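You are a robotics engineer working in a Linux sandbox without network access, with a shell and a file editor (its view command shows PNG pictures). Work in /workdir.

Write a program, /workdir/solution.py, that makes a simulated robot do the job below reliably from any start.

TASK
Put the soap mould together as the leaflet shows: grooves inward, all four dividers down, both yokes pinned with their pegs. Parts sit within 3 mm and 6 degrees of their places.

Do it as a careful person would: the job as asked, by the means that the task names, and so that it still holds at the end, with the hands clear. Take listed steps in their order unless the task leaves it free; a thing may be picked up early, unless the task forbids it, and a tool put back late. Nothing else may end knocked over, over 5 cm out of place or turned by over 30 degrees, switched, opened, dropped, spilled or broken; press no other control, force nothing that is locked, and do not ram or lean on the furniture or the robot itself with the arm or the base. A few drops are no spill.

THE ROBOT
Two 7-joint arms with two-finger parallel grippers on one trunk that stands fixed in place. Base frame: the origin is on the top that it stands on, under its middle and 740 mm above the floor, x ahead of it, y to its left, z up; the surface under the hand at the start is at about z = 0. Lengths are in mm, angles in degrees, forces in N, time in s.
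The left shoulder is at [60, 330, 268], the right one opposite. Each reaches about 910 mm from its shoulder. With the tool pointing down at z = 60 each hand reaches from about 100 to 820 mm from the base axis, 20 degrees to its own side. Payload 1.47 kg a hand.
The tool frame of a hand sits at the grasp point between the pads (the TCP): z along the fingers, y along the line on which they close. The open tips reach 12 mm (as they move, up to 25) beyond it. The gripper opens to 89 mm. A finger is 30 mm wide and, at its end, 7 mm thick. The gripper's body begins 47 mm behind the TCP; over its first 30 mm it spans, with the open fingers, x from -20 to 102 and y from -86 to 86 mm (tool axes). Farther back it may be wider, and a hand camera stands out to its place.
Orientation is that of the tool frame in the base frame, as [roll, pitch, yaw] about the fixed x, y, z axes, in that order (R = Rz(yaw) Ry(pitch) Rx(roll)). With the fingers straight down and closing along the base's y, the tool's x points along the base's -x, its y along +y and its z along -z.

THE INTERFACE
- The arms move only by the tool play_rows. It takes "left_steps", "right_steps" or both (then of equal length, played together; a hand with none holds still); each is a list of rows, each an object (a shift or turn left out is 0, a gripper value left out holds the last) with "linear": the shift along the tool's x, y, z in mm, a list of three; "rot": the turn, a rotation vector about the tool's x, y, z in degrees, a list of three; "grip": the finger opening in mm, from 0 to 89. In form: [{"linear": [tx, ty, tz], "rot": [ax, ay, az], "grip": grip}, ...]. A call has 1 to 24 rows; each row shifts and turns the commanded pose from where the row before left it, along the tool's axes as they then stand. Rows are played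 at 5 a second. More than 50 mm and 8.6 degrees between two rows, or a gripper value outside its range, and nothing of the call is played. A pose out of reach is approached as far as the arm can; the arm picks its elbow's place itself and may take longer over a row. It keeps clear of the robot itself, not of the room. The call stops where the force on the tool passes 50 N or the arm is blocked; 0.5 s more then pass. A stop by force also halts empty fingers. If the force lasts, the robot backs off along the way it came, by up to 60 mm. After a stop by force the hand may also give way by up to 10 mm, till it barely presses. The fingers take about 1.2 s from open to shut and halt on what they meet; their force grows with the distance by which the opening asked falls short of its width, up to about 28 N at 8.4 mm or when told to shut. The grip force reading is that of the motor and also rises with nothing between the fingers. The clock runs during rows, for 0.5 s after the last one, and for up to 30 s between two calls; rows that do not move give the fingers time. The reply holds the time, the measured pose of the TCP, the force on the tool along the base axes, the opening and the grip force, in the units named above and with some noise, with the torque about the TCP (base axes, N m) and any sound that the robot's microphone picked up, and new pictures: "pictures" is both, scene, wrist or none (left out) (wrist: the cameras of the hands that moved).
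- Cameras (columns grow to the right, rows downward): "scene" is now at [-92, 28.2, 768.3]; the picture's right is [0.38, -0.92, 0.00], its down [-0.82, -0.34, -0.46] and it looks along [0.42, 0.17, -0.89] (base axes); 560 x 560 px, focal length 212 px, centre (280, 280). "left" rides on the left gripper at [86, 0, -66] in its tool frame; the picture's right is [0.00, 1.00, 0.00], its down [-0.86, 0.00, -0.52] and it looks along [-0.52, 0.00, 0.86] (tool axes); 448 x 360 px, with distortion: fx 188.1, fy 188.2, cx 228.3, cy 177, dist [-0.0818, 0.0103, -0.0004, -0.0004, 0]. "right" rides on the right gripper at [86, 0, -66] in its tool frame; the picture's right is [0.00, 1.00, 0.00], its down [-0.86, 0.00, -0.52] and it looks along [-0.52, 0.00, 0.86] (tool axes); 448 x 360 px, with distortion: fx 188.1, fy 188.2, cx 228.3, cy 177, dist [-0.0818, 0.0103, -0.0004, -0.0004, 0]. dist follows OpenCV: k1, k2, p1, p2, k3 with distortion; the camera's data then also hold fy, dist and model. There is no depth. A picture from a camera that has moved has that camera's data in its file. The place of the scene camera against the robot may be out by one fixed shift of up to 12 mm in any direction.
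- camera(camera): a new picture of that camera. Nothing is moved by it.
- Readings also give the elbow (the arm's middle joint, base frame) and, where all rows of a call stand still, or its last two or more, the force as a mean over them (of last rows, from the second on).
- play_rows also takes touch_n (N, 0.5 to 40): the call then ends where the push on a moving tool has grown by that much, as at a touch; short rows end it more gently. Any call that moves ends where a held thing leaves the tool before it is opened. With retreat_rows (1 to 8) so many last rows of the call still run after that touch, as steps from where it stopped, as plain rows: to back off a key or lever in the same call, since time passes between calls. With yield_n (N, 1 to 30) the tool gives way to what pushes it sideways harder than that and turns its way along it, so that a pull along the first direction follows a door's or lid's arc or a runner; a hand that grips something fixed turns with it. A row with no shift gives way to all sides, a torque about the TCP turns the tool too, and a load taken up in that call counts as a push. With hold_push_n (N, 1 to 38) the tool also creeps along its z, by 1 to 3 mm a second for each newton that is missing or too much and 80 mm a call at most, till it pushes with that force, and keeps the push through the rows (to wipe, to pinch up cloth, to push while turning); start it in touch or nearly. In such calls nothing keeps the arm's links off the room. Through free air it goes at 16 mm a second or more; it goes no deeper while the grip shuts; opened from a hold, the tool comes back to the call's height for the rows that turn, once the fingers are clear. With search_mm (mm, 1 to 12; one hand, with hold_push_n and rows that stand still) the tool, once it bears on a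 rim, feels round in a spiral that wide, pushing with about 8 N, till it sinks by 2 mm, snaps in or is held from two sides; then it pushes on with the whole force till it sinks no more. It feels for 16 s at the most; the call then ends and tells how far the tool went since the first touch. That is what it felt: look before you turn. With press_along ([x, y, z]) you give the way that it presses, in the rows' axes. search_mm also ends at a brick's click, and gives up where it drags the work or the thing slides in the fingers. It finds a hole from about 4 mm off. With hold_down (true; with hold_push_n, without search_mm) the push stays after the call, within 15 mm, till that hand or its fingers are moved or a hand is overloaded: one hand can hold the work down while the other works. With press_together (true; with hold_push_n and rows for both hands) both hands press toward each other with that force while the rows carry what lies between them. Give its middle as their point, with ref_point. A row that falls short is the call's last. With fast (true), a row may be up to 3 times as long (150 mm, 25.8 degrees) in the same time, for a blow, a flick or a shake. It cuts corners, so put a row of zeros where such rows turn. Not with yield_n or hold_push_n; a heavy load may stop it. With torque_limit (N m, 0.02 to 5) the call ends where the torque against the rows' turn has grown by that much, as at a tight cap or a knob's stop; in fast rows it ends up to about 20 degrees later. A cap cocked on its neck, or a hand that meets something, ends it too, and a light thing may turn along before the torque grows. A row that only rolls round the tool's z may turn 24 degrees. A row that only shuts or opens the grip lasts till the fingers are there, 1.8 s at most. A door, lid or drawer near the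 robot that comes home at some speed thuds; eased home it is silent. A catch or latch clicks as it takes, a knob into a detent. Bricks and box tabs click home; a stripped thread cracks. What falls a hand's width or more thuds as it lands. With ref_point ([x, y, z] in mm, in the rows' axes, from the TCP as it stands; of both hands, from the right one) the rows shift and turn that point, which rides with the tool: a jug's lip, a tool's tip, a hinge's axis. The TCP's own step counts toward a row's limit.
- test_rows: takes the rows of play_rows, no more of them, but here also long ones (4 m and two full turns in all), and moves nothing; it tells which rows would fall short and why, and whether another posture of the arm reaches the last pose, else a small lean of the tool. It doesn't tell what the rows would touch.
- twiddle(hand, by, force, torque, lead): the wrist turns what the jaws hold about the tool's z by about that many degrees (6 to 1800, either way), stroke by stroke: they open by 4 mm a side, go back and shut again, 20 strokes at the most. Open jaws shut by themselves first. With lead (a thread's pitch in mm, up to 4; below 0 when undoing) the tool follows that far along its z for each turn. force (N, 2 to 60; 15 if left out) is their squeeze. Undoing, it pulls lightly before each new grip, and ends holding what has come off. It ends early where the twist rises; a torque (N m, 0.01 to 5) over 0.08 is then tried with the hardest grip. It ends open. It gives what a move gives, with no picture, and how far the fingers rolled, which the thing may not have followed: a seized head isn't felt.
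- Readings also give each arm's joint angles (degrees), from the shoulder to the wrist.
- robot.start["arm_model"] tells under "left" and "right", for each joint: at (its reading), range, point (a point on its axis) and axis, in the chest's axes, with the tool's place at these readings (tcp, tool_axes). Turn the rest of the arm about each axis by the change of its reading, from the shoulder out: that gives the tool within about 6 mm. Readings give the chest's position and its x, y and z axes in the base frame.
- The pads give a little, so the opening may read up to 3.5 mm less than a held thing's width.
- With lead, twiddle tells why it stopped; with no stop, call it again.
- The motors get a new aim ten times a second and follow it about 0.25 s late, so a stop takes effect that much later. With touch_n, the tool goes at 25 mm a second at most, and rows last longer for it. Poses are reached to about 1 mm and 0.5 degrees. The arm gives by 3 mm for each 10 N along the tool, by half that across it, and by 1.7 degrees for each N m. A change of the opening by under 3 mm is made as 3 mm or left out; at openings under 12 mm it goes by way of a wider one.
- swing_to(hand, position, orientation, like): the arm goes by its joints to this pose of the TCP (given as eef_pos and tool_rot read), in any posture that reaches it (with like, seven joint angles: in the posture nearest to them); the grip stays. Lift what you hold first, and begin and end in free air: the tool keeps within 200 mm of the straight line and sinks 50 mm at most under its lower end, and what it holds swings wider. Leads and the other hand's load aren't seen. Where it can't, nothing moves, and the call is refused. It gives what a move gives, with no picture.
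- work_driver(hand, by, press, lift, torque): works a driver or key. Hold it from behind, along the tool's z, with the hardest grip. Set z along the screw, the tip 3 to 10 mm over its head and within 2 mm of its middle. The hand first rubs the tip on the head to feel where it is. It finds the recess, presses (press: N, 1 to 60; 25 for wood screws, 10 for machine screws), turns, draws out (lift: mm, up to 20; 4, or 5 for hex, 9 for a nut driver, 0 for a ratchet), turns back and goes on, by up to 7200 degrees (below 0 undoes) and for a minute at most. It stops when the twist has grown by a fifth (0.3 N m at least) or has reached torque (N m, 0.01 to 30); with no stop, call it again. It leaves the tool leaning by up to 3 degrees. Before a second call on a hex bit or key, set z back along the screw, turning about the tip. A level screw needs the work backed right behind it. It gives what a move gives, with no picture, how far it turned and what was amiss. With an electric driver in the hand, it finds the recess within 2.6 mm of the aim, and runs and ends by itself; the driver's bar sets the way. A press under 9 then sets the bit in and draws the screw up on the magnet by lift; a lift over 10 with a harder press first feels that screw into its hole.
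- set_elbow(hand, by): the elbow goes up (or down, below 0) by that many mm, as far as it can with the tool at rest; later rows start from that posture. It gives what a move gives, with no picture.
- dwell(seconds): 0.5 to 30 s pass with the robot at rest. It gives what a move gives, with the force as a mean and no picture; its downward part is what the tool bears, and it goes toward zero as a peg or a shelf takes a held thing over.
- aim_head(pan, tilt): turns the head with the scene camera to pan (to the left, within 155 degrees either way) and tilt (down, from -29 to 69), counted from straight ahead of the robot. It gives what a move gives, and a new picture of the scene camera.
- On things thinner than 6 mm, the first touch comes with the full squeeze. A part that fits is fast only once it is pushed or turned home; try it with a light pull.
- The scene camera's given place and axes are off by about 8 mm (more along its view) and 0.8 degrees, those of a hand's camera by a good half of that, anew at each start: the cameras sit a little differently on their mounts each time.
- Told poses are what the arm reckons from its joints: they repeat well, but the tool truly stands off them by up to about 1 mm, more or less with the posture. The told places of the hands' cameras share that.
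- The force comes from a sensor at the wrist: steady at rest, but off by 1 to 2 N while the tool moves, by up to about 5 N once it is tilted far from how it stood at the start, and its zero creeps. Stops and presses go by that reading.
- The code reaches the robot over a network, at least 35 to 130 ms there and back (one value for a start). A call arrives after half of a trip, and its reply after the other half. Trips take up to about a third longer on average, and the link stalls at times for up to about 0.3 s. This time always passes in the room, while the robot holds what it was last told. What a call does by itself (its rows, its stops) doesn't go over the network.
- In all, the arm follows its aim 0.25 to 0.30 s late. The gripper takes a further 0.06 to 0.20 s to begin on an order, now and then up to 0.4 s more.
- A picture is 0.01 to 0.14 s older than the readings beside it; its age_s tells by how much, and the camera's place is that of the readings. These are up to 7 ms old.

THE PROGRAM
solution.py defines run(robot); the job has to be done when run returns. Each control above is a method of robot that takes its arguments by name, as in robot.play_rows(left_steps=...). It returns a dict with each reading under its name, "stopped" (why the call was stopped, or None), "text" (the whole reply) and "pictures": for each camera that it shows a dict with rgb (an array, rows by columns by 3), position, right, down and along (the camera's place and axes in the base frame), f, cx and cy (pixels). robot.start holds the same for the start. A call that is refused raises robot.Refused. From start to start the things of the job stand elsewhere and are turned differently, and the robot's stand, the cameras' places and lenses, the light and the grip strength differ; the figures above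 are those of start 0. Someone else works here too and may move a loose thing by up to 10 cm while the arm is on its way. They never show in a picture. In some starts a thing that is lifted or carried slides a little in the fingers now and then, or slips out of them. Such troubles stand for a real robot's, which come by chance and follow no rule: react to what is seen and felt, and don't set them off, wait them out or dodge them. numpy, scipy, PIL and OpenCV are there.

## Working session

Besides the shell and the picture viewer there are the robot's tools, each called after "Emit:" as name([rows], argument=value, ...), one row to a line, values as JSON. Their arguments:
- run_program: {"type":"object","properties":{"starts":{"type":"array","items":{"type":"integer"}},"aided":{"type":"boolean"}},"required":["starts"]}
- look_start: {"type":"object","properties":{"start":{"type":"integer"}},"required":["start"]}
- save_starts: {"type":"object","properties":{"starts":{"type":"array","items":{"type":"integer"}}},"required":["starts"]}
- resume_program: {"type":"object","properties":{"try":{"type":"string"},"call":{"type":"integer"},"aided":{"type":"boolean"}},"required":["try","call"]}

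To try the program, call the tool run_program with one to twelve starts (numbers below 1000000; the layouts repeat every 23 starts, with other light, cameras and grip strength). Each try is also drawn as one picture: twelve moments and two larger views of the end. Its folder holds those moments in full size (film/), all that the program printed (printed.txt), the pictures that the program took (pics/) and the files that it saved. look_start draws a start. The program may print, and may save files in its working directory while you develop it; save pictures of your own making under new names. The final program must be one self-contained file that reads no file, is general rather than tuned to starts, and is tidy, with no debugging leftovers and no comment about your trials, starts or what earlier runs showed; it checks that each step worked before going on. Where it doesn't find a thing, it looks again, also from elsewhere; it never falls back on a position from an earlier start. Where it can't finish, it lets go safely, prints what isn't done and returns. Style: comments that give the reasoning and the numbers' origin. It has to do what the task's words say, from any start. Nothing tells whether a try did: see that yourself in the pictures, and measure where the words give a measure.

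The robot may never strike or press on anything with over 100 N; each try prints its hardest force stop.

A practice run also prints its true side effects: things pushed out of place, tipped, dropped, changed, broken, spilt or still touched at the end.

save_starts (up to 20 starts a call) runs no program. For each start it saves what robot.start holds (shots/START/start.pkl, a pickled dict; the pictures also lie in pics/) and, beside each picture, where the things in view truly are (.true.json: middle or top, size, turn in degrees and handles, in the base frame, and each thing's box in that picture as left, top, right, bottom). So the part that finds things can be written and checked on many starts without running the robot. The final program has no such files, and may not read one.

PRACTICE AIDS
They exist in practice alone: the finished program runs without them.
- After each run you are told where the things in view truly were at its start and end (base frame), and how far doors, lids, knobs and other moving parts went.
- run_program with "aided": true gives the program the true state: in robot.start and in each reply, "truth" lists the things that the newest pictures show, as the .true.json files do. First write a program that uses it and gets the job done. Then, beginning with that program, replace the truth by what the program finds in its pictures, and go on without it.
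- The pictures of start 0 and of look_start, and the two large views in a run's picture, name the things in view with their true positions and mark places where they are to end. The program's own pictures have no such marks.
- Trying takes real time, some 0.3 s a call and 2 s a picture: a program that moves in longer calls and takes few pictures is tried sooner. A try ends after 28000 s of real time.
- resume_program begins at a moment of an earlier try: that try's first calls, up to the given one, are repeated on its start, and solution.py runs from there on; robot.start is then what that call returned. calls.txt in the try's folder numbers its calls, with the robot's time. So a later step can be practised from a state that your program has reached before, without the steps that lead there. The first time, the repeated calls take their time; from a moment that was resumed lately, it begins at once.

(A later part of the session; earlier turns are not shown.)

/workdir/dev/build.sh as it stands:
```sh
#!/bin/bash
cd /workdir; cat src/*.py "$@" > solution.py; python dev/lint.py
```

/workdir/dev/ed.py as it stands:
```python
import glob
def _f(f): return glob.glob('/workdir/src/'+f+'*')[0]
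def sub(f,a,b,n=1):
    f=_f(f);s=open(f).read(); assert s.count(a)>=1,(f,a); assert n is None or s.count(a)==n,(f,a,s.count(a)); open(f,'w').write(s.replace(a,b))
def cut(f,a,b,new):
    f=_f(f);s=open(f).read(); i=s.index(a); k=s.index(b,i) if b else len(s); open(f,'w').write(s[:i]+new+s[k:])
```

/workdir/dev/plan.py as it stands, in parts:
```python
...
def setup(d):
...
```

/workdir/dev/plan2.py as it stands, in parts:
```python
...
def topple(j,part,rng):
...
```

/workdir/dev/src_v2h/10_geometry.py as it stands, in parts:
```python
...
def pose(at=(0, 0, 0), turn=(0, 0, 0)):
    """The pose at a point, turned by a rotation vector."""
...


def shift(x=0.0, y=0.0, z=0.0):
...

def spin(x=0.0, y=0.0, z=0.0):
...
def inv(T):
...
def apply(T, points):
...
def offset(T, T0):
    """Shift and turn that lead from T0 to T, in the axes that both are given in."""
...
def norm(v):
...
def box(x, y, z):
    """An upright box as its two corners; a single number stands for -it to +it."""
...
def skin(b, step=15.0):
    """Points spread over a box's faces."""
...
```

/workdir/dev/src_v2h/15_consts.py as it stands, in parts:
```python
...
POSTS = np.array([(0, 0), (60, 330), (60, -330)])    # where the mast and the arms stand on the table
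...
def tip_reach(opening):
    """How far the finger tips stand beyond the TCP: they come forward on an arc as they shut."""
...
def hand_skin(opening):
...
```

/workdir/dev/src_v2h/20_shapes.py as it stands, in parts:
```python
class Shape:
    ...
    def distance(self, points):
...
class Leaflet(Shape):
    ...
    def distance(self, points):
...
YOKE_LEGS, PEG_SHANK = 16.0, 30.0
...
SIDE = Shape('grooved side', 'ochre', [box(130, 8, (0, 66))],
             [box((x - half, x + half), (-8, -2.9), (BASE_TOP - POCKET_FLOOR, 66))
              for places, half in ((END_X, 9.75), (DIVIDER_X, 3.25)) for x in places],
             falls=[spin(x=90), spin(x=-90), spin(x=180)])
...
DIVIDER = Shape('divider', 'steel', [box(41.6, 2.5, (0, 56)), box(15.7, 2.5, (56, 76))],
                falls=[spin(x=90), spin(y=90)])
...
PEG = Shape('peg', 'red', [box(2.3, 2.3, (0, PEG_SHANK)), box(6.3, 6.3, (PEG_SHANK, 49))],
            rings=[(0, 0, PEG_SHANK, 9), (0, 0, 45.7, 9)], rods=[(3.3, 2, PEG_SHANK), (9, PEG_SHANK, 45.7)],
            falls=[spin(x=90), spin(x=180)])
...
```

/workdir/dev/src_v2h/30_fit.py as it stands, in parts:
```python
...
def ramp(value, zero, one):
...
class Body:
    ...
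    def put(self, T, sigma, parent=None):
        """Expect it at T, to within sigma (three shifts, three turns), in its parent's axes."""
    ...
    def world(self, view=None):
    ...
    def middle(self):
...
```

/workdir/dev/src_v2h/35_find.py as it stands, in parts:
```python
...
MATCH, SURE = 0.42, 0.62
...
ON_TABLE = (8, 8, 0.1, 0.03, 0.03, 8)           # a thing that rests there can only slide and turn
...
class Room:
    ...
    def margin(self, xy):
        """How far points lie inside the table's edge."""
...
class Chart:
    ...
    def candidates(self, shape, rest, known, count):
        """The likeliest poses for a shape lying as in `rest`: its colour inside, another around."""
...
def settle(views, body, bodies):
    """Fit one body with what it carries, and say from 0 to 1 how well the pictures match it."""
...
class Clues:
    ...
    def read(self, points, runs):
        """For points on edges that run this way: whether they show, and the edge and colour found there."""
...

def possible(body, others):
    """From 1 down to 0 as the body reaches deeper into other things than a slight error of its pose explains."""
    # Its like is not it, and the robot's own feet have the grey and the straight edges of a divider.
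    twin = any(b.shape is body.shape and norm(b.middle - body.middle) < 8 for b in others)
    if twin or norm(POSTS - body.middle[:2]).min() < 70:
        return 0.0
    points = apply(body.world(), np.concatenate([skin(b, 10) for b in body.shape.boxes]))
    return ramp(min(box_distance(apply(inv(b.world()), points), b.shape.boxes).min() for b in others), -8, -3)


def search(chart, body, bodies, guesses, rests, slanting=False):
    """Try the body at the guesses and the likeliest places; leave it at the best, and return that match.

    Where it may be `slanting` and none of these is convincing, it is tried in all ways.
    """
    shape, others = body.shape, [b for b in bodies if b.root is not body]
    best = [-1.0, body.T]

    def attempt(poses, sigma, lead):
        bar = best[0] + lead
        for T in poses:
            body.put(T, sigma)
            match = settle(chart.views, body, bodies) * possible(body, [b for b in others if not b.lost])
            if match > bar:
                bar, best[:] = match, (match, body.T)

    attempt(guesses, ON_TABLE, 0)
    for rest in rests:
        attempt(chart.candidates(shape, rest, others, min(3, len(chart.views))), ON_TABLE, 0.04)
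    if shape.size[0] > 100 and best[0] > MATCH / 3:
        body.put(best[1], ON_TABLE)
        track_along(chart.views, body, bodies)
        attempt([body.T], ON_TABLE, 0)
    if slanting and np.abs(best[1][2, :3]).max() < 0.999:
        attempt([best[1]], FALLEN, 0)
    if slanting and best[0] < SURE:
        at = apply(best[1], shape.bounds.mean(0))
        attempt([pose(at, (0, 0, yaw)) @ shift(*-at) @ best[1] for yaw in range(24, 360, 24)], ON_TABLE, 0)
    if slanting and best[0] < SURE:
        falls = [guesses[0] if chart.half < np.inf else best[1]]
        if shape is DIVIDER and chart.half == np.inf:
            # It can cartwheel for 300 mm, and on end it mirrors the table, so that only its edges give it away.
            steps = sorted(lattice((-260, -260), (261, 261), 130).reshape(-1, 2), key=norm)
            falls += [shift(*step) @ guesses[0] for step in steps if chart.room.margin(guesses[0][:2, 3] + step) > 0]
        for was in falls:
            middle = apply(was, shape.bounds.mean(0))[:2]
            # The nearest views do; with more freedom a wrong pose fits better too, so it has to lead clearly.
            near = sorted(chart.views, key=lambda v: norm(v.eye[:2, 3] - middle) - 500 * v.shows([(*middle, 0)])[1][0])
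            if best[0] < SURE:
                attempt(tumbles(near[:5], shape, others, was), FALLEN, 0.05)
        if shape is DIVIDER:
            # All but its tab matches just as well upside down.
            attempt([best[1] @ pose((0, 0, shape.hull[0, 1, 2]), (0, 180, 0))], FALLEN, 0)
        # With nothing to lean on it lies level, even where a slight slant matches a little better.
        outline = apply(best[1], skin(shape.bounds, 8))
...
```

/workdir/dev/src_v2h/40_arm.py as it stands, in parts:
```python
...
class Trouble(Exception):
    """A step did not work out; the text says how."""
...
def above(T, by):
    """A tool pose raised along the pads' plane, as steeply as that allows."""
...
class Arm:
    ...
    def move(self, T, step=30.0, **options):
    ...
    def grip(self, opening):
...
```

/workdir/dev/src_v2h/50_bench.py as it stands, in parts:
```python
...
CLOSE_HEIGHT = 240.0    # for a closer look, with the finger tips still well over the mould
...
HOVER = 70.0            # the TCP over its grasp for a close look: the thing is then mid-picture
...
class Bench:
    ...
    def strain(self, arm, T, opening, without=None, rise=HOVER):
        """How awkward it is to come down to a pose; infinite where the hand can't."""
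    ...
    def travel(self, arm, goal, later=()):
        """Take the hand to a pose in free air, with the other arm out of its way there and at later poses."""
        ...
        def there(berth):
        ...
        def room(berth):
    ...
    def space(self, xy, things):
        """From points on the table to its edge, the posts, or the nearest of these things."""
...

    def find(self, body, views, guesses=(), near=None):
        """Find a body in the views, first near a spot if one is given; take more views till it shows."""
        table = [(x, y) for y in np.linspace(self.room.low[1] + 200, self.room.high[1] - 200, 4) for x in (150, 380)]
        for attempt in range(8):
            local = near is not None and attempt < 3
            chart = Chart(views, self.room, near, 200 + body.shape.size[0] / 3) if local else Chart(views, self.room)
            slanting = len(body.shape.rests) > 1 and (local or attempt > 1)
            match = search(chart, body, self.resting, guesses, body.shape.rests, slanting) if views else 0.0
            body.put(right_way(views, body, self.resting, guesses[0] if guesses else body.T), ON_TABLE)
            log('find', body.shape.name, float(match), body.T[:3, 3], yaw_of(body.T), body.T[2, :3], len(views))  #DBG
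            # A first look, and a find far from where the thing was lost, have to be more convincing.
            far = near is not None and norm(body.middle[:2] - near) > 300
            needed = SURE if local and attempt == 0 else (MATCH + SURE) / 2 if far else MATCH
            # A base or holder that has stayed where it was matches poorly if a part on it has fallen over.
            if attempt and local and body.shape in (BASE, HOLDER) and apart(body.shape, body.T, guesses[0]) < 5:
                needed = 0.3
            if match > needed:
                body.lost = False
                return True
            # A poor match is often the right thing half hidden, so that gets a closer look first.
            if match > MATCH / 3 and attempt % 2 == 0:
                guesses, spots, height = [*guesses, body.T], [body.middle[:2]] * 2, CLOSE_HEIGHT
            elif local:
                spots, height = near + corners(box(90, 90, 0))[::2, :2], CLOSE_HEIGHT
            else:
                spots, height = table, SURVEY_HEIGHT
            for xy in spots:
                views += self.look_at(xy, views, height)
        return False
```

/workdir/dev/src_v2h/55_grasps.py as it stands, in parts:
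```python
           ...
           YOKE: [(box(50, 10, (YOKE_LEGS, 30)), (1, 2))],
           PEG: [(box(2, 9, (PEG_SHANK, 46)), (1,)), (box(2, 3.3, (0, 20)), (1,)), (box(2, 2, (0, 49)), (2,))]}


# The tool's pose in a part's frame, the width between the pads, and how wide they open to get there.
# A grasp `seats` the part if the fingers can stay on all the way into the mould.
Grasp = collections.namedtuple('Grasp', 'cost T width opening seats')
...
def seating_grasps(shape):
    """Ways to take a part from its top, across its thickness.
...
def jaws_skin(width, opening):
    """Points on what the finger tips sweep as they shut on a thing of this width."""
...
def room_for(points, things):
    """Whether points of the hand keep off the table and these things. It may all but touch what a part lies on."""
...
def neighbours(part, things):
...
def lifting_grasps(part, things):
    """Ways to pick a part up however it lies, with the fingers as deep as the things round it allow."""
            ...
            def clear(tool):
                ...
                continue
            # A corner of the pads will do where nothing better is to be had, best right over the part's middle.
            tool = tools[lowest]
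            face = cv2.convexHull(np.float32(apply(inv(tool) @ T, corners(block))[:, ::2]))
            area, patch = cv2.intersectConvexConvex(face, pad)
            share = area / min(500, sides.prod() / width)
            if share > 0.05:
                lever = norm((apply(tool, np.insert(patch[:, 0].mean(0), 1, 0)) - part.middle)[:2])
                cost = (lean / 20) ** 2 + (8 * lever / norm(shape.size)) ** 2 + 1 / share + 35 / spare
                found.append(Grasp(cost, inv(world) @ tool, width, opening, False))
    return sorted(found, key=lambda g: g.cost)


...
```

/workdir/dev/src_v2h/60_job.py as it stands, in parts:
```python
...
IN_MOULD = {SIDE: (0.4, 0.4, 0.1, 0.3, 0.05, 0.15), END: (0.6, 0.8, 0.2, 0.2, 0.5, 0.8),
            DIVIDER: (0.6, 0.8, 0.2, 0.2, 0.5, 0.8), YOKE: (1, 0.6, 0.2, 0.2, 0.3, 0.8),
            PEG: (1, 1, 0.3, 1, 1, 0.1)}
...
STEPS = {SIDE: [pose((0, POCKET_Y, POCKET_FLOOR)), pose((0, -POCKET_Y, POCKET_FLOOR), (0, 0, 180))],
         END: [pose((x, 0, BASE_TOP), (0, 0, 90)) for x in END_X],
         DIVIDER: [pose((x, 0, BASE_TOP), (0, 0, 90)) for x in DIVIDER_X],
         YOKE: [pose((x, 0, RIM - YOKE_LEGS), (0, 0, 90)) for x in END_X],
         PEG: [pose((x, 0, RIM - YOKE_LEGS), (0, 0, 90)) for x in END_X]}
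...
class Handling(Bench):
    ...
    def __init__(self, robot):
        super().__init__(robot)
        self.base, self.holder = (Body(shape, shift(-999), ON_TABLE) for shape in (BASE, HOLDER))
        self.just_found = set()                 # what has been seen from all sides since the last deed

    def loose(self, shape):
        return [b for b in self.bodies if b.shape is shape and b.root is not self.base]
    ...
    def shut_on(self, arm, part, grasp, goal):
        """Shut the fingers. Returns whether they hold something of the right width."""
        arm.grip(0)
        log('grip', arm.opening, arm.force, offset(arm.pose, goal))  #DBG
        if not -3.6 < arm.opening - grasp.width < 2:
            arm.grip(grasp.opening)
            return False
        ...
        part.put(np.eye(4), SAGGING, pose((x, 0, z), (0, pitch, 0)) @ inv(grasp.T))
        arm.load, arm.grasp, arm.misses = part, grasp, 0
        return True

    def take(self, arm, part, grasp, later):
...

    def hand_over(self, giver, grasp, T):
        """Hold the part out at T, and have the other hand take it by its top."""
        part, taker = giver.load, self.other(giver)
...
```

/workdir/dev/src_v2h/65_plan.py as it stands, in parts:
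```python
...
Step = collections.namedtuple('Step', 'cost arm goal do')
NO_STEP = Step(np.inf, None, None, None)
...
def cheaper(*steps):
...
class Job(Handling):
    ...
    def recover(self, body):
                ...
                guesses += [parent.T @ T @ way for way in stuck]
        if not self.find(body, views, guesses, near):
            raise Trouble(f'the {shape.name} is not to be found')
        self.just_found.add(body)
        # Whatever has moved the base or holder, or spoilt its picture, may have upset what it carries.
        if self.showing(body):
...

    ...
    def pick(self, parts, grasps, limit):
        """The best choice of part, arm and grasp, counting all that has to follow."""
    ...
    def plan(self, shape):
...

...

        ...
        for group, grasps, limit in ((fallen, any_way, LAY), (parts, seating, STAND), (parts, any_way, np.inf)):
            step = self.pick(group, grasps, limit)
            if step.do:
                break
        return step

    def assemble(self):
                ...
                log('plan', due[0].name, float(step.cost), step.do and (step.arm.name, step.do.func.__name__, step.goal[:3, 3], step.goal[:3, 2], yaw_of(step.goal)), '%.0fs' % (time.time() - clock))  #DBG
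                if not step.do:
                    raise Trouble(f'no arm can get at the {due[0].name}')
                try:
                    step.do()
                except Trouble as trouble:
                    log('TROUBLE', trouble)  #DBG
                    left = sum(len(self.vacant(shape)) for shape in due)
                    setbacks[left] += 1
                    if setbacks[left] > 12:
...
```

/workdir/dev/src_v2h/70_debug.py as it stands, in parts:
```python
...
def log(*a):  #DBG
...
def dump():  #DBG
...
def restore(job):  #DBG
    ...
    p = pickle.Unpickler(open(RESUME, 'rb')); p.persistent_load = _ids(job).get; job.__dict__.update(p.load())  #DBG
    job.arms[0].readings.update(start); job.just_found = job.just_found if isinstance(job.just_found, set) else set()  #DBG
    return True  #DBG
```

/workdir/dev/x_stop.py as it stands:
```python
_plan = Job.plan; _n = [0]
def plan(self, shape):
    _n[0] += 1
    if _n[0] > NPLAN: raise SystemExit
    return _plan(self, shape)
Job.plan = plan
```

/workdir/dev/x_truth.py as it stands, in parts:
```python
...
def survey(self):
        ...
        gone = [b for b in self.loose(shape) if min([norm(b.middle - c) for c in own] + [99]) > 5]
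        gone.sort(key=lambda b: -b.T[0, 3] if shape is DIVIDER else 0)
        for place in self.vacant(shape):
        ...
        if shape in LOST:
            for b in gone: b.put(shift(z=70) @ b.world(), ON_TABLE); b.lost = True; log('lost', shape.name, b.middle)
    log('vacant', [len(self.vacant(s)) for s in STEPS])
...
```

```bash
cd /workdir/dev; cat plan2.py; tail -30 plan2.out; grep -n "0\.6\b\|0\.64" ../src/5*.py ../src/6*.py; nproc
```

```text
exec(open("plan.py").read().split("if __name__")[0])
def topple(j,part,rng):
    sh=part.shape;at=part.middle[:2];yaw=yaw_of(part.world())
    for k in range(300):
        rest=sh.rests[rng.integers(1,len(sh.rests)) if rng.random()<.3 else 1]
        if sh is SIDE: rest=sh.rests[rng.integers(1,3)]
        T=spin(z=yaw+rng.normal(0,15+k/5)+180*rng.integers(2)+(rng.uniform(0,360) if sh is PEG else 0))@rest
        T=shift(*(at+rng.normal(0,30+k/4,2)-apply(T,sh.bounds.mean(0))[:2]))@T
        pts=apply(T,skin(sh.bounds,8))
        if all(box_distance(apply(inv(b.world()),pts),b.shape.hull).min()>2 for b in j.bodies if b is not part) and np.minimum(pts[:,:2]-j.room.low,j.room.high-pts[:,:2]).min()>-15 and norm(pts[:,:2]).min()>45 and min(norm(pts[:,:2]-a.shoulder[:2]).min() for a in j.arms)>65:
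            part.put(T,ON_TABLE);return
def one(d):
    s,j=setup(d);rng=np.random.default_rng(s+int(sys.argv[1]));t=time.time();out=[]
    for sh in STEPS:
        if not j.loose(sh): continue
        P=j.loose(sh);topple(j,P[rng.integers(len(P))],rng);simulate(j,out,[sh]);out.append('|')
    print(s,' '.join(out),'%.0fs'%(time.time()-t),flush=True)
DIRS=list({int(d.split("start")[1])%23:d for d in sorted(glob.glob("../runs/02[37]_start*"))}.values())
if __name__=="__main__": Pool(2).map(one,DIRS,1)
1 gro:ltake 41(10s)w66 gro:lhand 32(2s) | end:rtake 35(12s)w83 end:rput_ 23(1s)up1 | div:rtake 37(1s)w83 div:rhand 31(1s) | yok:ltake 44(10s)w14 yok:lhand 37(1s) | peg:rtake 45(10s)w7 peg:rhand 35(6s) | 62s
0 gro:ltake 39(4s)w66 gro:lhand 32(2s) | end:ltake 49(7s)w56 end:lhand 38(1s) | div:rtake 40(2s)w83 div:rhand 31(1s) | yok:ltake 43(19s)w14 yok:lhand 37(1s) | peg:rtake 38(52s)w7 peg:rhand 34(3s) | 101s
11 gro:rtake 50(4s)w66 gro:rhand 37(2s) | end:rtake 39(3s)w83 end:rhand 31(1s) | div:ltake 38(2s)w83 div:lhand 31(1s) | yok:ltake 43(15s)w14 yok:lhand 37(1s) | peg:rtake 44(33s)w7 peg:rhand 35(6s) | 75s
10 gro:rtake 43(3s)w66 gro:rhand 31(2s) | end:ltake 36(9s)w83 end:lhand 32(1s) | div:ltake 44(1s) !the left arm has no free way div:ltake 50(2s) !the left arm has no free way div:ltake 55(2s) !the left arm has no free way div:ltake 59(2s)w83 div:lhand 32(0s) | yok:ltake 44(14s)w14 yok:lhand 37(1s) | peg:rtake 38(108s)w7 peg:rhand 35(3s) | 203s
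13 gro:rtake 40(8s)w66 gro:rhand 32(2s) | end:ltake 70(2s)w56 end:lput_ 62(0s)up0 end:ltake 37(33s)w18 end:lput_ 28(4s)up1 | div:ltake 40(3s)w83 div:lhand 31(1s) | yok:ltake 45(9s)w14 yok:lhand 39(1s) | peg:ltake 42(49s)w7 peg:lhand 37(5s) | 127s
16 gro:ltake 41(10s)w66 gro:lhand 33(2s) | end:ltake 36(6s)w83 end:lhand 32(1s) end:ltake 9(0s) | div:rtake 38(2s)w83 div:rhand 31(1s) | yok:ltake 45(10s)w14 yok:lhand 40(1s) yok:ltake 9(0s) | peg:ltake 48(41s)w7 peg:lhand 36(4s) | 88s
18 gro:rtake 40(8s)w66 gro:rhand 32(2s) | end:ltake 38(7s)w83 end:lhand 33(1s) | div:ltake 39(2s)w83 div:lhand 32(1s) | yok:ltake 44(9s)w14 yok:lhand 37(1s) | peg:rtake 41(71s)w7 peg:rhand 36(6s) peg:ltake 2(6s) | 122s
19 gro:ltake 40(10s)w66 gro:lhand 32(2s) gro:rtake 12(1s) | end:rtake 37(20s)w83 end:rhand 34(1s) end:ltake 31(2s)w83 end:lput_ 24(0s)up1 | NO-divider [array([ 469., -302.,    3.])] | yok:ltake 44(22s)w14 yok:lhand 38(1s) | peg:rtake 42(57s)w7 peg:rhand 37(6s) | 135s
20 gro:rtake 41(7s)w66 gro:rhand 31(3s) | end:ltake 37(4s)w83 end:lhand 32(1s) | div:ltake 41(4s)w83 div:lhand 31(1s) | yok:ltake 8(1s) yok:ltake 43(11s)w20 yok:lhand 37(1s) | peg:rtake 42(37s)w7 peg:rhand 37(7s) peg:rtake 73(22s)w18 peg:rput_ 64(4s)up0 peg:ltake 42(52s)w7 peg:lhand 37(4s) | 167s
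22 gro:ltake 43(3s)w66 gro:lhand 31(2s) | end:rtake 36(7s)w83 end:rhand 32(1s) | div:ltake 69(2s)w76 div:lput_ 62(0s)up0 div:rtake 39(3s)w83 div:rhand 33(0s) | yok:ltake 43(21s)w14 yok:lhand 37(1s) | peg:rtake 42(51s)w7 peg:rhand 36(6s) | 116s
7 gro:rtake 41(10s)w66 gro:rhand 32(3s) | end:rtake 45(4s)w83 end:rhand 31(1s) | div:rtake 36(2s)w83 div:rhand 31(1s) | yok:ltake 43(22s)w14 yok:lhand 37(1s) yok:ltake 9(0s) | peg:rtake 41(21s)w7 peg:rhand 36(4s) | 80s
9 gro:rtake 45(3s)w66 gro:rhand 31(2s) | end:rtake 35(8s)w83 end:rput_ 23(1s)up1 | div:ltake 76(4s)w76 div:lput_ 62(0s)up0 div:ltake 38(1s)w83 div:lhand 32(1s) | yok:ltake 53(5s)w14 yok:lhand 37(1s) | peg:rtake 41(36s)w7 peg:rhand 36(7s) | 86s
12 gro:rtake 47(7s)w66 gro:rhand 33(2s) | end:ltake 67(2s)w83 end:lput_ 62(0s)up-1 end:rtake 35(8s)w83 end:rhand 32(0s) | div:ltake 40(2s)w83 div:lhand 31(1s) | yok:ltake 44(11s)w14 yok:lhand 37(1s) | peg:ltake 41(54s)w7 peg:lhand 36(4s) | 103s
14 gro:rtake 40(11s)w66 gro:rhand 33(2s) gro:ltake 14(1s) | end:ltake 37(13s)w83 end:lput_ 24(2s)up1 | div:ltake 68(3s)w83 div:lput_ 61(0s)up0 div:rtake 39(3s)w83 div:rhand 34(0s) | yok:ltake 45(23s)w14 yok:lhand 39(1s) | peg:ltake 2(7s) peg:rtake 38(100s)w7 peg:rhand 35(4s) | 184s
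15 gro:ltake 41(3s)w66 gro:lhand 32(2s) | end:ltake 50(16s)w83 end:lhand 36(1s) | div:ltake 38(2s)w83 div:lhand 31(1s) | yok:ltake 49(10s)w14 yok:lhand 37(1s) | peg:rtake 42(53s)w7 peg:rhand 37(8s) | 109s
17 gro:rtake 48(4s)w66 gro:rhand 33(3s) | end:rtake 36(4s)w83 end:rhand 31(1s) | NO-divider [array([ 210., -448.,    3.])] | yok:rtake 43(34s)w14 yok:rhand 37(1s) | peg:rtake 41(38s)w7 peg:rhand 36(7s) | 102s
2 gro:ltake 50(4s)w66 gro:lhand 31(3s) | end:ltake 37(6s)w83 end:lhand 32(1s) end:ltake 14(0s) | div:rtake 0(7s) div:rtake 1(7s) div:rtake 1(6s) div:ltake 68(10s)w76 div:lput_ 63(0s)up0 div:ltake 39(4s)w83 div:lhand 32(1s) | yok:ltake 43(21s)w14 yok:lhand 37(1s) | peg:rtake 42(30s)w7 peg:rhand 36(8s) | 123s
21 gro:rtake 41(12s)w66 gro:rhand 33(2s) | end:ltake 37(6s)w83 end:lhand 31(1s) | div:ltake 41(2s)w83 div:lhand 32(1s) | yok:ltake 44(18s)w14 yok:lhand 37(1s) | peg:rtake 41(73s)w7 peg:rhand 36(5s) | 135s
3 gro:ltake 40(6s)w66 gro:lhand 31(3s) | end:rtake 53(10s)w83 end:rhand 31(1s) | div:ltake 39(3s)w83 div:lhand 31(1s) | yok:ltake 44(12s)w14 yok:lhand 37(1s) | peg:rtake 41(48s)w7 peg:rhand 36(6s) | 102s
5 gro:rtake 39(8s)w66 gro:rhand 32(1s) | end:ltake 38(4s)w83 end:lhand 33(1s) end:ltake 8(0s) | div:ltake 1(5s) div:ltake 67(8s)w76 div:lput_ 62(0s)up0 div:rtake 38(1s)w83 div:rhand 32(0s) | yok:ltake 50(18s)w20 yok:lhand 45(1s) yok:rinse 9(0s) | NO-peg [array([535., 185.,   9.])] | 66s
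4 gro:ltake 40(8s)w66 gro:lhand 31(2s) gro:rtake 14(0s) | end:ltake 36(6s)w83 end:lhand 32(1s) | div:rtake 37(1s)w83 div:rhand 31(1s) | yok:ltake 43(15s)w14 yok:lhand 37(1s) | peg:rtake 41(47s)w7 peg:rhand 36(6s) | 96s
6 gro:ltake 42(5s)w66 gro:lhand 32(2s) gro:rtake 9(1s) | end:rtake 37(8s)w83 end:rput_ 23(1s)up1 | div:ltake 39(2s)w83 div:lhand 33(1s) | yok:ltake 44(13s)w14 yok:lhand 38(1s) | peg:rtake 41(65s)w7 peg:rhand 36(6s) peg:rtake 10(1s) | 114s
8 gro:rtake 42(10s)w66 gro:rhand 33(2s) | end:rtake 40(3s)w83 end:rhand 31(1s) | div:rtake 39(2s)w83 div:rhand 31(1s) | yok:ltake 45(17s)w20 yok:lhand 40(1s) | peg:ltake 1(23s) peg:ltake 76(30s)w18 peg:lput_ 62(3s)up0 peg:rtake 42(77s)w7 peg:rhand 38(4s) | 182s
../src/50_bench.py:203:        for arm, heading, back in itertools.product(self.arms, range(0, 360, 30), (0.25, 0.6)):
../src/55_grasps.py:78:        if abs(T[2, axis]) > 0.6:
../src/60_job.py:5:JUST_SEEN = (0.6, 0.6, 0.1, 0.03, 0.03, 0.2)    # the arm's slack between two pictures
../src/60_job.py:8:IN_MOULD = {SIDE: (0.4, 0.4, 0.1, 0.3, 0.05, 0.15), END: (0.6, 0.8, 0.2, 0.2, 0.5, 0.8),
../src/60_job.py:9:            DIVIDER: (0.6, 0.8, 0.2, 0.2, 0.5, 0.8), YOKE: (1, 0.6, 0.2, 0.2, 0.3, 0.8),
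../src/65_plan.py:106:            if (T @ held.T)[2, 2] < -0.64:
../src/65_plan.py:146:            if cost < best.cost and goal[2, 2] < -0.6 and abs(goal[2, 1]) < 0.6:
2
```

```bash
cd /workdir/dev; cat > e9.py <<'E'
from ed import *
sub('55','''        if abs(T[2, axis]) > 0.6:
''','''        if abs(T[2, axis]) > STEEPEST:
''')
sub('55','''                cost = (lean / 20) ** 2 + (8 * lever / norm(shape.size)) ** 2 + 1 / share + 35 / spare
''','''                cost = (lean / 20) ** 2 + (8 * lever / norm(shape.size)) ** 2 + 1 / share + 35 / spare
''')
sub('55','''           PEG: [(box(2, 9, (PEG_SHANK, 46)), (1,)), (box(2, 3.3, (0, 20)), (1,)), (box(2, 2, (0, 49)), (2,))]}
''','''           PEG: [(box(2, 9, (PEG_SHANK, 46)), (1,)), (box(2, 3.3, (0, 20)), (1,)), (box(2, 2, (0, 49)), (2,))]}
# The sine of the steepest line on which the fingers close. It is over that of 45 degrees, so that
# a leaning part can always be taken across one of two axes.
STEEPEST = 0.75
''')
sub('65','''            if cost < best.cost and goal[2, 2] < -0.6 and abs(goal[2, 1]) < 0.6:
''','''            cost += 8 * ramp(abs(goal[2, 1]), 0.55, STEEPEST)
            if cost < best.cost and goal[2, 2] < -0.6 and abs(goal[2, 1]) < STEEPEST:
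''')
E
python e9.py; cat > plan3.py <<'E'
exec(open("plan2.py").read().split("def one")[0])
def lean_on(j,part,rng):
    "a flat rest near the start, let down on whatever is there (rough)"
def exists(j,part):
    near=neighbours(part,j.resting);j.strains.clear()
    G=[g for g in seating_grasps(part.shape) if room_for(apply(part.world()@g.T,jaws_skin(g.width,g.opening)),near)]+lifting_grasps(part,j.resting)
    n=0
    for g in G:
        goal=part.world()@g.T
        if goal[2,2]<-.6 and abs(goal[2,1])<STEEPEST:
            n+=1
            if any(j.strain(a,goal,g.opening,part)<np.inf for a in j.arms): return True,n
    return False,n
def one(d):
    s,j=setup(d);rng=np.random.default_rng(s+int(sys.argv[1]));t=time.time();out=[];N=0
    for sh in STEPS:
        for k in range(4):
            P=j.loose(sh)
            if not P: continue
            p=P[k%len(P)];old=dict(p.__dict__);topple(j,p,rng);ok,n=exists(j,p);N+=1
            if not ok: out.append('%s %s up%.0f n%d'%(sh.name,p.middle.round(),p.world()[2,2],n));pickle.dump((d,[ (b.shape.name,b.world()) for b in j.bodies],j.bodies.index(p)),open('no_%d_%s%d_%s.pkl'%(s,sh.name[:3],k,sys.argv[1]),'wb'))
            p.__dict__.update(old)
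        for p,place in zip(j.loose(sh),STEPS[sh]): p.put(place,IN_MOULD[sh],j.base)
    print(s,N,' | '.join(out),'%.0fs'%(time.time()-t),flush=True)
DIRS=list({int(d.split("start")[1])%23:d for d in sorted(glob.glob("../runs/02[37]_start*"))}.values())
if __name__=="__main__": Pool(2).map(one,DIRS,1)
E
OMP_NUM_THREADS=1 timeout 570 python plan3.py 1
```

```text
10 20  14s
0 20  21s
11 20  17s
13 20 divider [ 472. -102.    3.] up0 n0 14s
18 20  17s
20 20  19s
22 20  17s
7 20  14s
9 20  17s
12 20  17s
21 20 end block [501. 309.   9.] up0 n0 | peg [393. -43.   9.] up0 n0 17s
3 20  18s
4 20  17smultiprocessing.pool.RemoteTraceback: 
"""
Traceback (most recent call last):
  File "/workdir/dev/plan3.py", line 15, in one
    s,j=setup(d);rng=np.random.default_rng(s+int(sys.argv[1]));t=time.time();out=[];N=0
        ~~~~~^^^
  File "<string>", line 4, in setup
  File "<string>", line 4, in views_of
FileNotFoundError: [Errno 2] No such file or directory: '../runs/023_start1/looks.pkl'
"""

The above exception was the direct cause of the following exception:

Traceback (most recent call last):
  File "/workdir/dev/plan3.py", line 26, in <module>
    if __name__=="__main__": Pool(2).map(one,DIRS,1)
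                             ~~~~~~~~~~~^^^^^^^^^^^^
FileNotFoundError: [Errno 2] No such file or directory: '../runs/023_start1/looks.pkl'
```

```bash
cd /workdir/dev; cat > e10.py <<'E'
from ed import *
# --- search
sub('35','''def possible(body, others):
    """From 1 down to 0 as the body reaches deeper into other things than a slight error of its pose explains."""
    # Its like is not it, and the robot's own feet have the grey and the straight edges of a divider.
    twin = any(b.shape is body.shape and norm(b.middle - body.middle) < 8 for b in others)
    if twin or norm(POSTS - body.middle[:2]).min() < 70:
        return 0.0
''','''def possible(body, others, room):
    """From 1 down to 0 as the body reaches deeper into other things than a slight error of its pose explains."""
    # Its like is not it; the robot's feet and the wall behind the table have a divider's grey and straight edges.
    twin = any(b.shape is body.shape and norm(b.middle - body.middle) < 8 for b in others)
    if twin or norm(POSTS - body.middle[:2]).min() < 70 or room.margin(body.middle[:2]) < 15:
        return 0.0
''')
sub('35','''def search(chart, body, bodies, guesses, rests, slanting=False):
    """Try the body at the guesses and the likeliest places; leave it at the best, and return that match.

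    Where it may be `slanting` and none of these is convincing, it is tried in all ways.
    """
''','''def search(chart, body, bodies, guesses, rests, slanting=False, leads=()):
    """Try the body at the guesses and the likeliest places; leave it at the best, and return that match.

    Where it may be `slanting` and none of these is convincing, it is tried in all ways.
    Each of the `leads`, places that have come to nothing before, counts against a match there.
    """
''')
sub('35','''            match = settle(chart.views, body, bodies) * possible(body, [b for b in others if not b.lost])
''','''            match = settle(chart.views, body, bodies) * possible(body, [b for b in others if not b.lost], chart.room)
            match *= 0.85 ** sum(norm(lead - body.middle) < 25 for lead in leads)
''')
sub('35','''    def attempt(poses, sigma, lead):
        bar = best[0] + lead
''','''    def attempt(poses, sigma, margin):
        bar = best[0] + margin
''')
sub('35','''    for rest in rests:
        attempt(chart.candidates(shape, rest, others, min(3, len(chart.views))), ON_TABLE, 0.04)
''','''    likely = [list(chart.candidates(shape, rest, others, min(3, len(chart.views)))) for rest in rests]
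    for poses in likely:
        attempt(poses, ON_TABLE, 0.04)
''')
sub('35','''        falls = [guesses[0] if chart.half < np.inf else best[1]]
''','''        # From afar, a thing that leans looks most like one that lies flat.
        falls = [guesses[0]] if chart.half < np.inf else [best[1], *likely[1][::2]]
''')
sub('35',"so it has to lead clearly.","so it has to win clearly.")
sub('50','''    def find(self, body, views, guesses=(), near=None):
''','''    def find(self, body, views, guesses=(), near=None, leads=()):
''')
sub('50','''        for attempt in range(8):
            local = near is not None and attempt < 3
''','''        closer = False
        for attempt in range(8):
            local = near is not None and attempt < 3
''')
sub('50','''            match = search(chart, body, self.resting, guesses, body.shape.rests, slanting) if views else 0.0
''','''            # If nothing better turns up, an old lead may have been right after all.
            leads = leads if attempt < 7 else ()
            match = search(chart, body, self.resting, guesses, body.shape.rests, slanting, leads) if views else 0.0
''')
sub('50','''            # A first look, and a find far from where the thing was lost, have to be more convincing.
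            far = near is not None and norm(body.middle[:2] - near) > 300
            needed = SURE if local and attempt == 0 else (MATCH + SURE) / 2 if far else MATCH
''','''            # A lost thing's first showing, nearby or all over the table, has to be more convincing; so has a far one.
            far = near is not None and norm(body.middle[:2] - near) > 300
            needed = SURE if near is not None and attempt in (0, 3) else (MATCH + SURE) / 2 if far else MATCH
''')
sub('50','''            if match > MATCH / 3 and attempt % 2 == 0:
                guesses, spots, height = [*guesses, body.T], [body.middle[:2]] * 2, CLOSE_HEIGHT
            elif local:
''','''            closer = match > MATCH / 3 and not closer and not (local and attempt == 2)
            if closer:
                guesses, spots, height = [*guesses, body.T], [body.middle[:2]] * 2, CLOSE_HEIGHT
            elif local and attempt < 2:
''')
sub('60','''        self.just_found = set()                 # what has been seen from all sides since the last deed
''','''        self.just_found = set()                 # what has been seen from all sides since the last deed
        self.leads = {}                         # where each part has seemed to be since it was last in the fingers
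''')
sub('60','''        arm.load, arm.grasp, arm.misses = part, grasp, 0
''','''        arm.load, arm.grasp, arm.misses = part, grasp, 0
        self.leads.pop(part, None)
''')
sub('65','''        if not self.find(body, views, guesses, near):
            raise Trouble(f'the {shape.name} is not to be found')
        self.just_found.add(body)
''','''        if not self.find(body, views, guesses, near, self.leads.get(body, ())):
            raise Trouble(f'the {shape.name} is not to be found')
        self.just_found.add(body)
        if shape in STEPS:
            self.leads.setdefault(body, []).append(body.middle)
''')
# --- drag
sub('60','''    def hand_over(self, giver, grasp, T):
''','''    def drag(self, arm, part, goal, step):
        """Press the shut finger tips on a part's top, and draw it along."""
        arm.grip(0)
        self.travel(arm, above(goal, HOVER), [goal, shift(*step) @ goal])
        early = arm.move(above(goal, 8), 5, touch_n=4)
        touched = not early and arm.move(above(goal, -4), 1, touch_n=4)
        log('drag', early, touched, offset(arm.pose, goal), arm.force)  #DBG
        if touched:
            # The pads grip better than the table does; 10 N is several times any part's weight.
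            stopped = arm.move(shift(*step) @ arm.aim, 3, hold_push_n=10, press_along=(-arm.aim[2, :3]).tolist())
            arm.aim = arm.pose
            log('  dragged', stopped, offset(arm.pose, goal), arm.force)  #DBG
            part.put(shift(*step) @ part.world(), ON_TABLE)
        arm.move(above(arm.aim, HOVER), 10)
        part.lost = True
        raise Trouble(f'the {part.shape.name} could not be taken where it lay')

    def hand_over(self, giver, grasp, T):
''')
sub('65','''    def plan(self, shape):
''','''    def dragging(self, part):
        """The best way to draw a part that can't be taken out to where there is more room."""
        near, best = neighbours(part, self.resting), NO_STEP
        points = apply(part.world(), np.concatenate([skin(b, 6) for b in part.shape.hull]))
        gap = lambda step: min([3] + [b.distance(points + step).min() for b in near])
        # It may graze what it touches now, but push nothing.
        steps = [apply(spin(z=way), (50, 0, 0)) for way in range(0, 360, 15)]
        steps = [step for step in steps if all(gap(step * k / 5) > gap(0) - 1 for k in range(1, 6))]
        steps.sort(key=lambda step: -self.space((points + step)[:, :2], near).min())
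        for step, along, heading, lean in itertools.product(steps[:3], (0, -0.3, 0.3), range(0, 360, 30), (0, -30, 30)):
            spot = (part.middle + along * part.shape.size[0] * part.world()[:3, 0])[:2]
            # The tips are 30 mm wide, so leaning they come down on a corner.
            top = points[norm(points[:, :2] - spot) < 17, 2].max(initial=0)
            corner = (15 * np.sign(lean), 0, tip_reach(0))
            goal = pose((*spot, top), (0, 0, heading)) @ spin(y=180 - lean) @ inv(pose(corner))
            ends = goal, shift(*step) @ goal
            for arm in self.arms if all(room_for(apply(T, hand_skin(0)), near) for T in ends) else ():
                cost = sum(self.strain(arm, T, 0, part) for T in ends) + abs(lean) / 10 + 10 * abs(along)
                best = cheaper(best, Step(cost, arm, goal, functools.partial(self.drag, arm, part, goal, step)))
        return best

    def plan(self, shape):
''')
sub('65','''            step = self.pick(group, grasps, limit)
            if step.do:
                break
        return step
''','''            step = self.pick(group, grasps, limit)
            if step.do:
                return step
        return cheaper(*map(self.dragging, parts))
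''')
sub('65','''                if not step.do:
                    raise Trouble(f'no arm can get at the {due[0].name}')
''','''                if not step.do:
                    # What was lost may have been mistaken for a look-alike in some corner.
                    unsure = [part for part in self.loose(due[0]) if len(self.leads.get(part, ())) in (1, 2)]
                    if not unsure:
                        raise Trouble(f'no arm can get at the {due[0].name}')
                    unsure[0].lost = True
                    continue
''')
sub('70','''job.just_found = job.just_found if isinstance(job.just_found, set) else set()''','''job.just_found = job.just_found if isinstance(job.just_found, set) else set()''')
E
python e10.py; cd ..; cat > dev/x_cfg.py <<'E'
RUN, FULL, LOST, NPLAN = '058_start416', (), (SIDE,), 3
E
python - <<'E'
s=open('/workdir/dev/x_truth.py').read()
s=s.replace("gone.sort(key=lambda b: -b.T[0, 3] if shape is DIVIDER else 0)","gone.sort(key=lambda b: -b.T[0, 3] if shape is DIVIDER else -b.middle[1] if shape is SIDE else 0)")
s=s.replace("b.put(shift(z=70) @ b.world(), ON_TABLE); b.lost = True","b.put(globals().get('WAS', shift(z=70) @ b.world()), ON_TABLE); b.lost = True")
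open('/workdir/dev/x_truth.py','w').write(s)
E
bash dev/build.sh dev/x_cfg.py dev/x_truth.py dev/x_stop.py; awk 'length>120 && !/#DBG/' src/*.py; grep -n "def box_distance" -A8 src/10*
```

```text
BAD {('glob', 2294), ('open', 2296), ('convert', 2296)}
unused: ['HOLDER_FLOOR']
103:def box_distance(points, boxes):
104-    """From points to the nearest of some boxes; below zero inside one."""
105-    beyond = np.maximum(boxes[:, 0] - points[:, None], points[:, None] - boxes[:, 1])
106-    return (norm(np.maximum(beyond, 0)) + np.minimum(beyond.max(-1), 0)).min(1)
```

Emit:
resume_program(try="058_start416", call=80, aided=true)

```text
start 416: the program ran to its end; ended at 403 s after 72 calls; force stops 0; side effects: mould side is still touched; picture: runs/060_start416/film.png
truly, at the start (base frame, mm): mould base middle [240.0, 16.0, 10.0], turned -89.0 degrees; grooved side middle [249.0, 366.0, 33.0], turned 96.0 degrees; end block middle [36.0, 216.0, 28.0], turned -170.0 degrees; blue yoke middle [449.0, 241.0, 15.0], turned 57.0 degrees; grooved side middle [176.0, -308.0, 33.0], turned -80.0 degrees; end block middle [391.0, 131.0, 28.0], turned 59.0 degrees; blue yoke middle [291.0, 548.0, 15.0], turned 77.0 degrees; divider middle [442.0, -122.0, 42.0], turned -100.0 degrees; divider middle [434.0, -171.0, 42.0], turned -100.0 degrees; divider middle [426.0, -220.0, 42.0], turned -100.0 degrees; divider middle [417.0, -270.0, 42.0], turned -100.0 degrees; divider holder middle [425.0, -225.0, 9.0], turned -100.0 degrees; leaflet middle [634.0, -77.0, 133.0], turned -95.0 degrees
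truly, at the end (base frame, mm): mould base middle [239.0, 12.0, 10.0], turned -89.0 degrees; grooved side middle [284.0, 12.0, 44.0], turned -89.0 degrees; end block middle [36.0, 216.0, 28.0], turned -170.0 degrees; blue yoke middle [449.0, 241.0, 15.0], turned 57.0 degrees; locking peg middle [195.0, -492.0, 25.0], turned -68.0 degrees; grooved side middle [321.0, 92.0, 263.0], turned 166.0 degrees; end block middle [391.0, 131.0, 28.0], turned 59.0 degrees; blue yoke middle [291.0, 548.0, 15.0], turned 77.0 degrees; locking peg middle [269.0, -470.0, 25.0], turned 171.0 degrees; divider middle [442.0, -122.0, 42.0], turned -100.0 degrees; divider middle [434.0, -171.0, 42.0], turned -100.0 degrees; divider middle [426.0, -220.0, 42.0], turned -100.0 degrees; divider middle [417.0, -270.0, 42.0], turned -100.0 degrees; leaflet middle [634.0, -77.0, 133.0], turned -95.0 degrees; divider holder middle [425.0, -225.0, 9.0], turned -100.0 degrees
Trying again: the grooved side does not show where it was.
Trying again: the grooved side was not handed over: stopped in row 11 (left hand): the force on the tool changed by as much as was asked; the commanded pose now lies on the row's line, as far along as the tool got.
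```

```bash
cd /workdir; sed -n '/^vacant/,$p' runs/060*/log.txt | cut -c1-200 | head -50
```

```text
vacant [1, 2, 4, 2, 2]
@174.4
  marks [ -0.16 -13.36   0.   -10.68]
find grooved side 0.55 [ 173.5  -246.58    0.92] -75.24 [0.02 0.91 0.42] 4
  marks [ -0.23 -20.23   0.   -15.69]
find grooved side 0.54 [ 173.18 -247.26    0.38] -75.29 [0.01 0.9  0.45] 6
@250.3
plan grooved side 57.18 ('right', 'take', array([ 140.94, -196.1 ,   37.1 ]), array([-0.43, -0.11, -0.9 ]), np.float64(-75.66903987063752)) 6s
  marks [ 0.   -6.92  0.   -7.39]
check grooved side 0.63 [-5.16 13.25  0.41  0.02  0.02  0.59]
TROUBLE the grooved side does not show where it was
@286.8
  marks [  0.17 -14.92   0.    -9.24]
find grooved side 0.53 [ 173.17 -244.09    5.96] -74.77 [0.02 0.86 0.5 ] 4
  marks [  0.44 -21.78   0.   -15.27]
find grooved side 0.47 [ 172.66 -244.25    6.72] -74.91 [0.01 0.83 0.56] 6
@330.0
plan grooved side 43.54 ('right', 'take', array([ 143.67, -192.43,   43.92]), array([-0.54, -0.14, -0.83]), np.float64(104.8961662869909)) 15s
  marks [ 0.   -7.52  0.   -7.19]
check grooved side 0.76 [ 0.58  0.58 -0.11 -0.02 -0.01  0.54]
   k001
feel None [-2.89 -0.69 -5.46  0.02 -0.34 -0.04] 4.99
grip 67.60 [0.  2.3 0.6] [-0.39 -0.39 -0.46 -0.03 -0.15 -0.04]
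@379.1
plan grooved side 32.29 ('right', 'hand_over', array([372.1 ,  69.94, 276.68]), array([ 0.17,  0.67, -0.72]), np.float64(-13.95531654964784)) 3s
over 0.38 [ 2.77  0.24  0.04 -0.44  0.   -0.16] None k002
  marks [2.58 0.   0.   1.71]
TROUBLE the grooved side was not handed over: stopped in row 11 (left hand): the force on the tool changed by as much as was asked; the commanded pose now lies on the row's line, as far along as the t
@403.3
```

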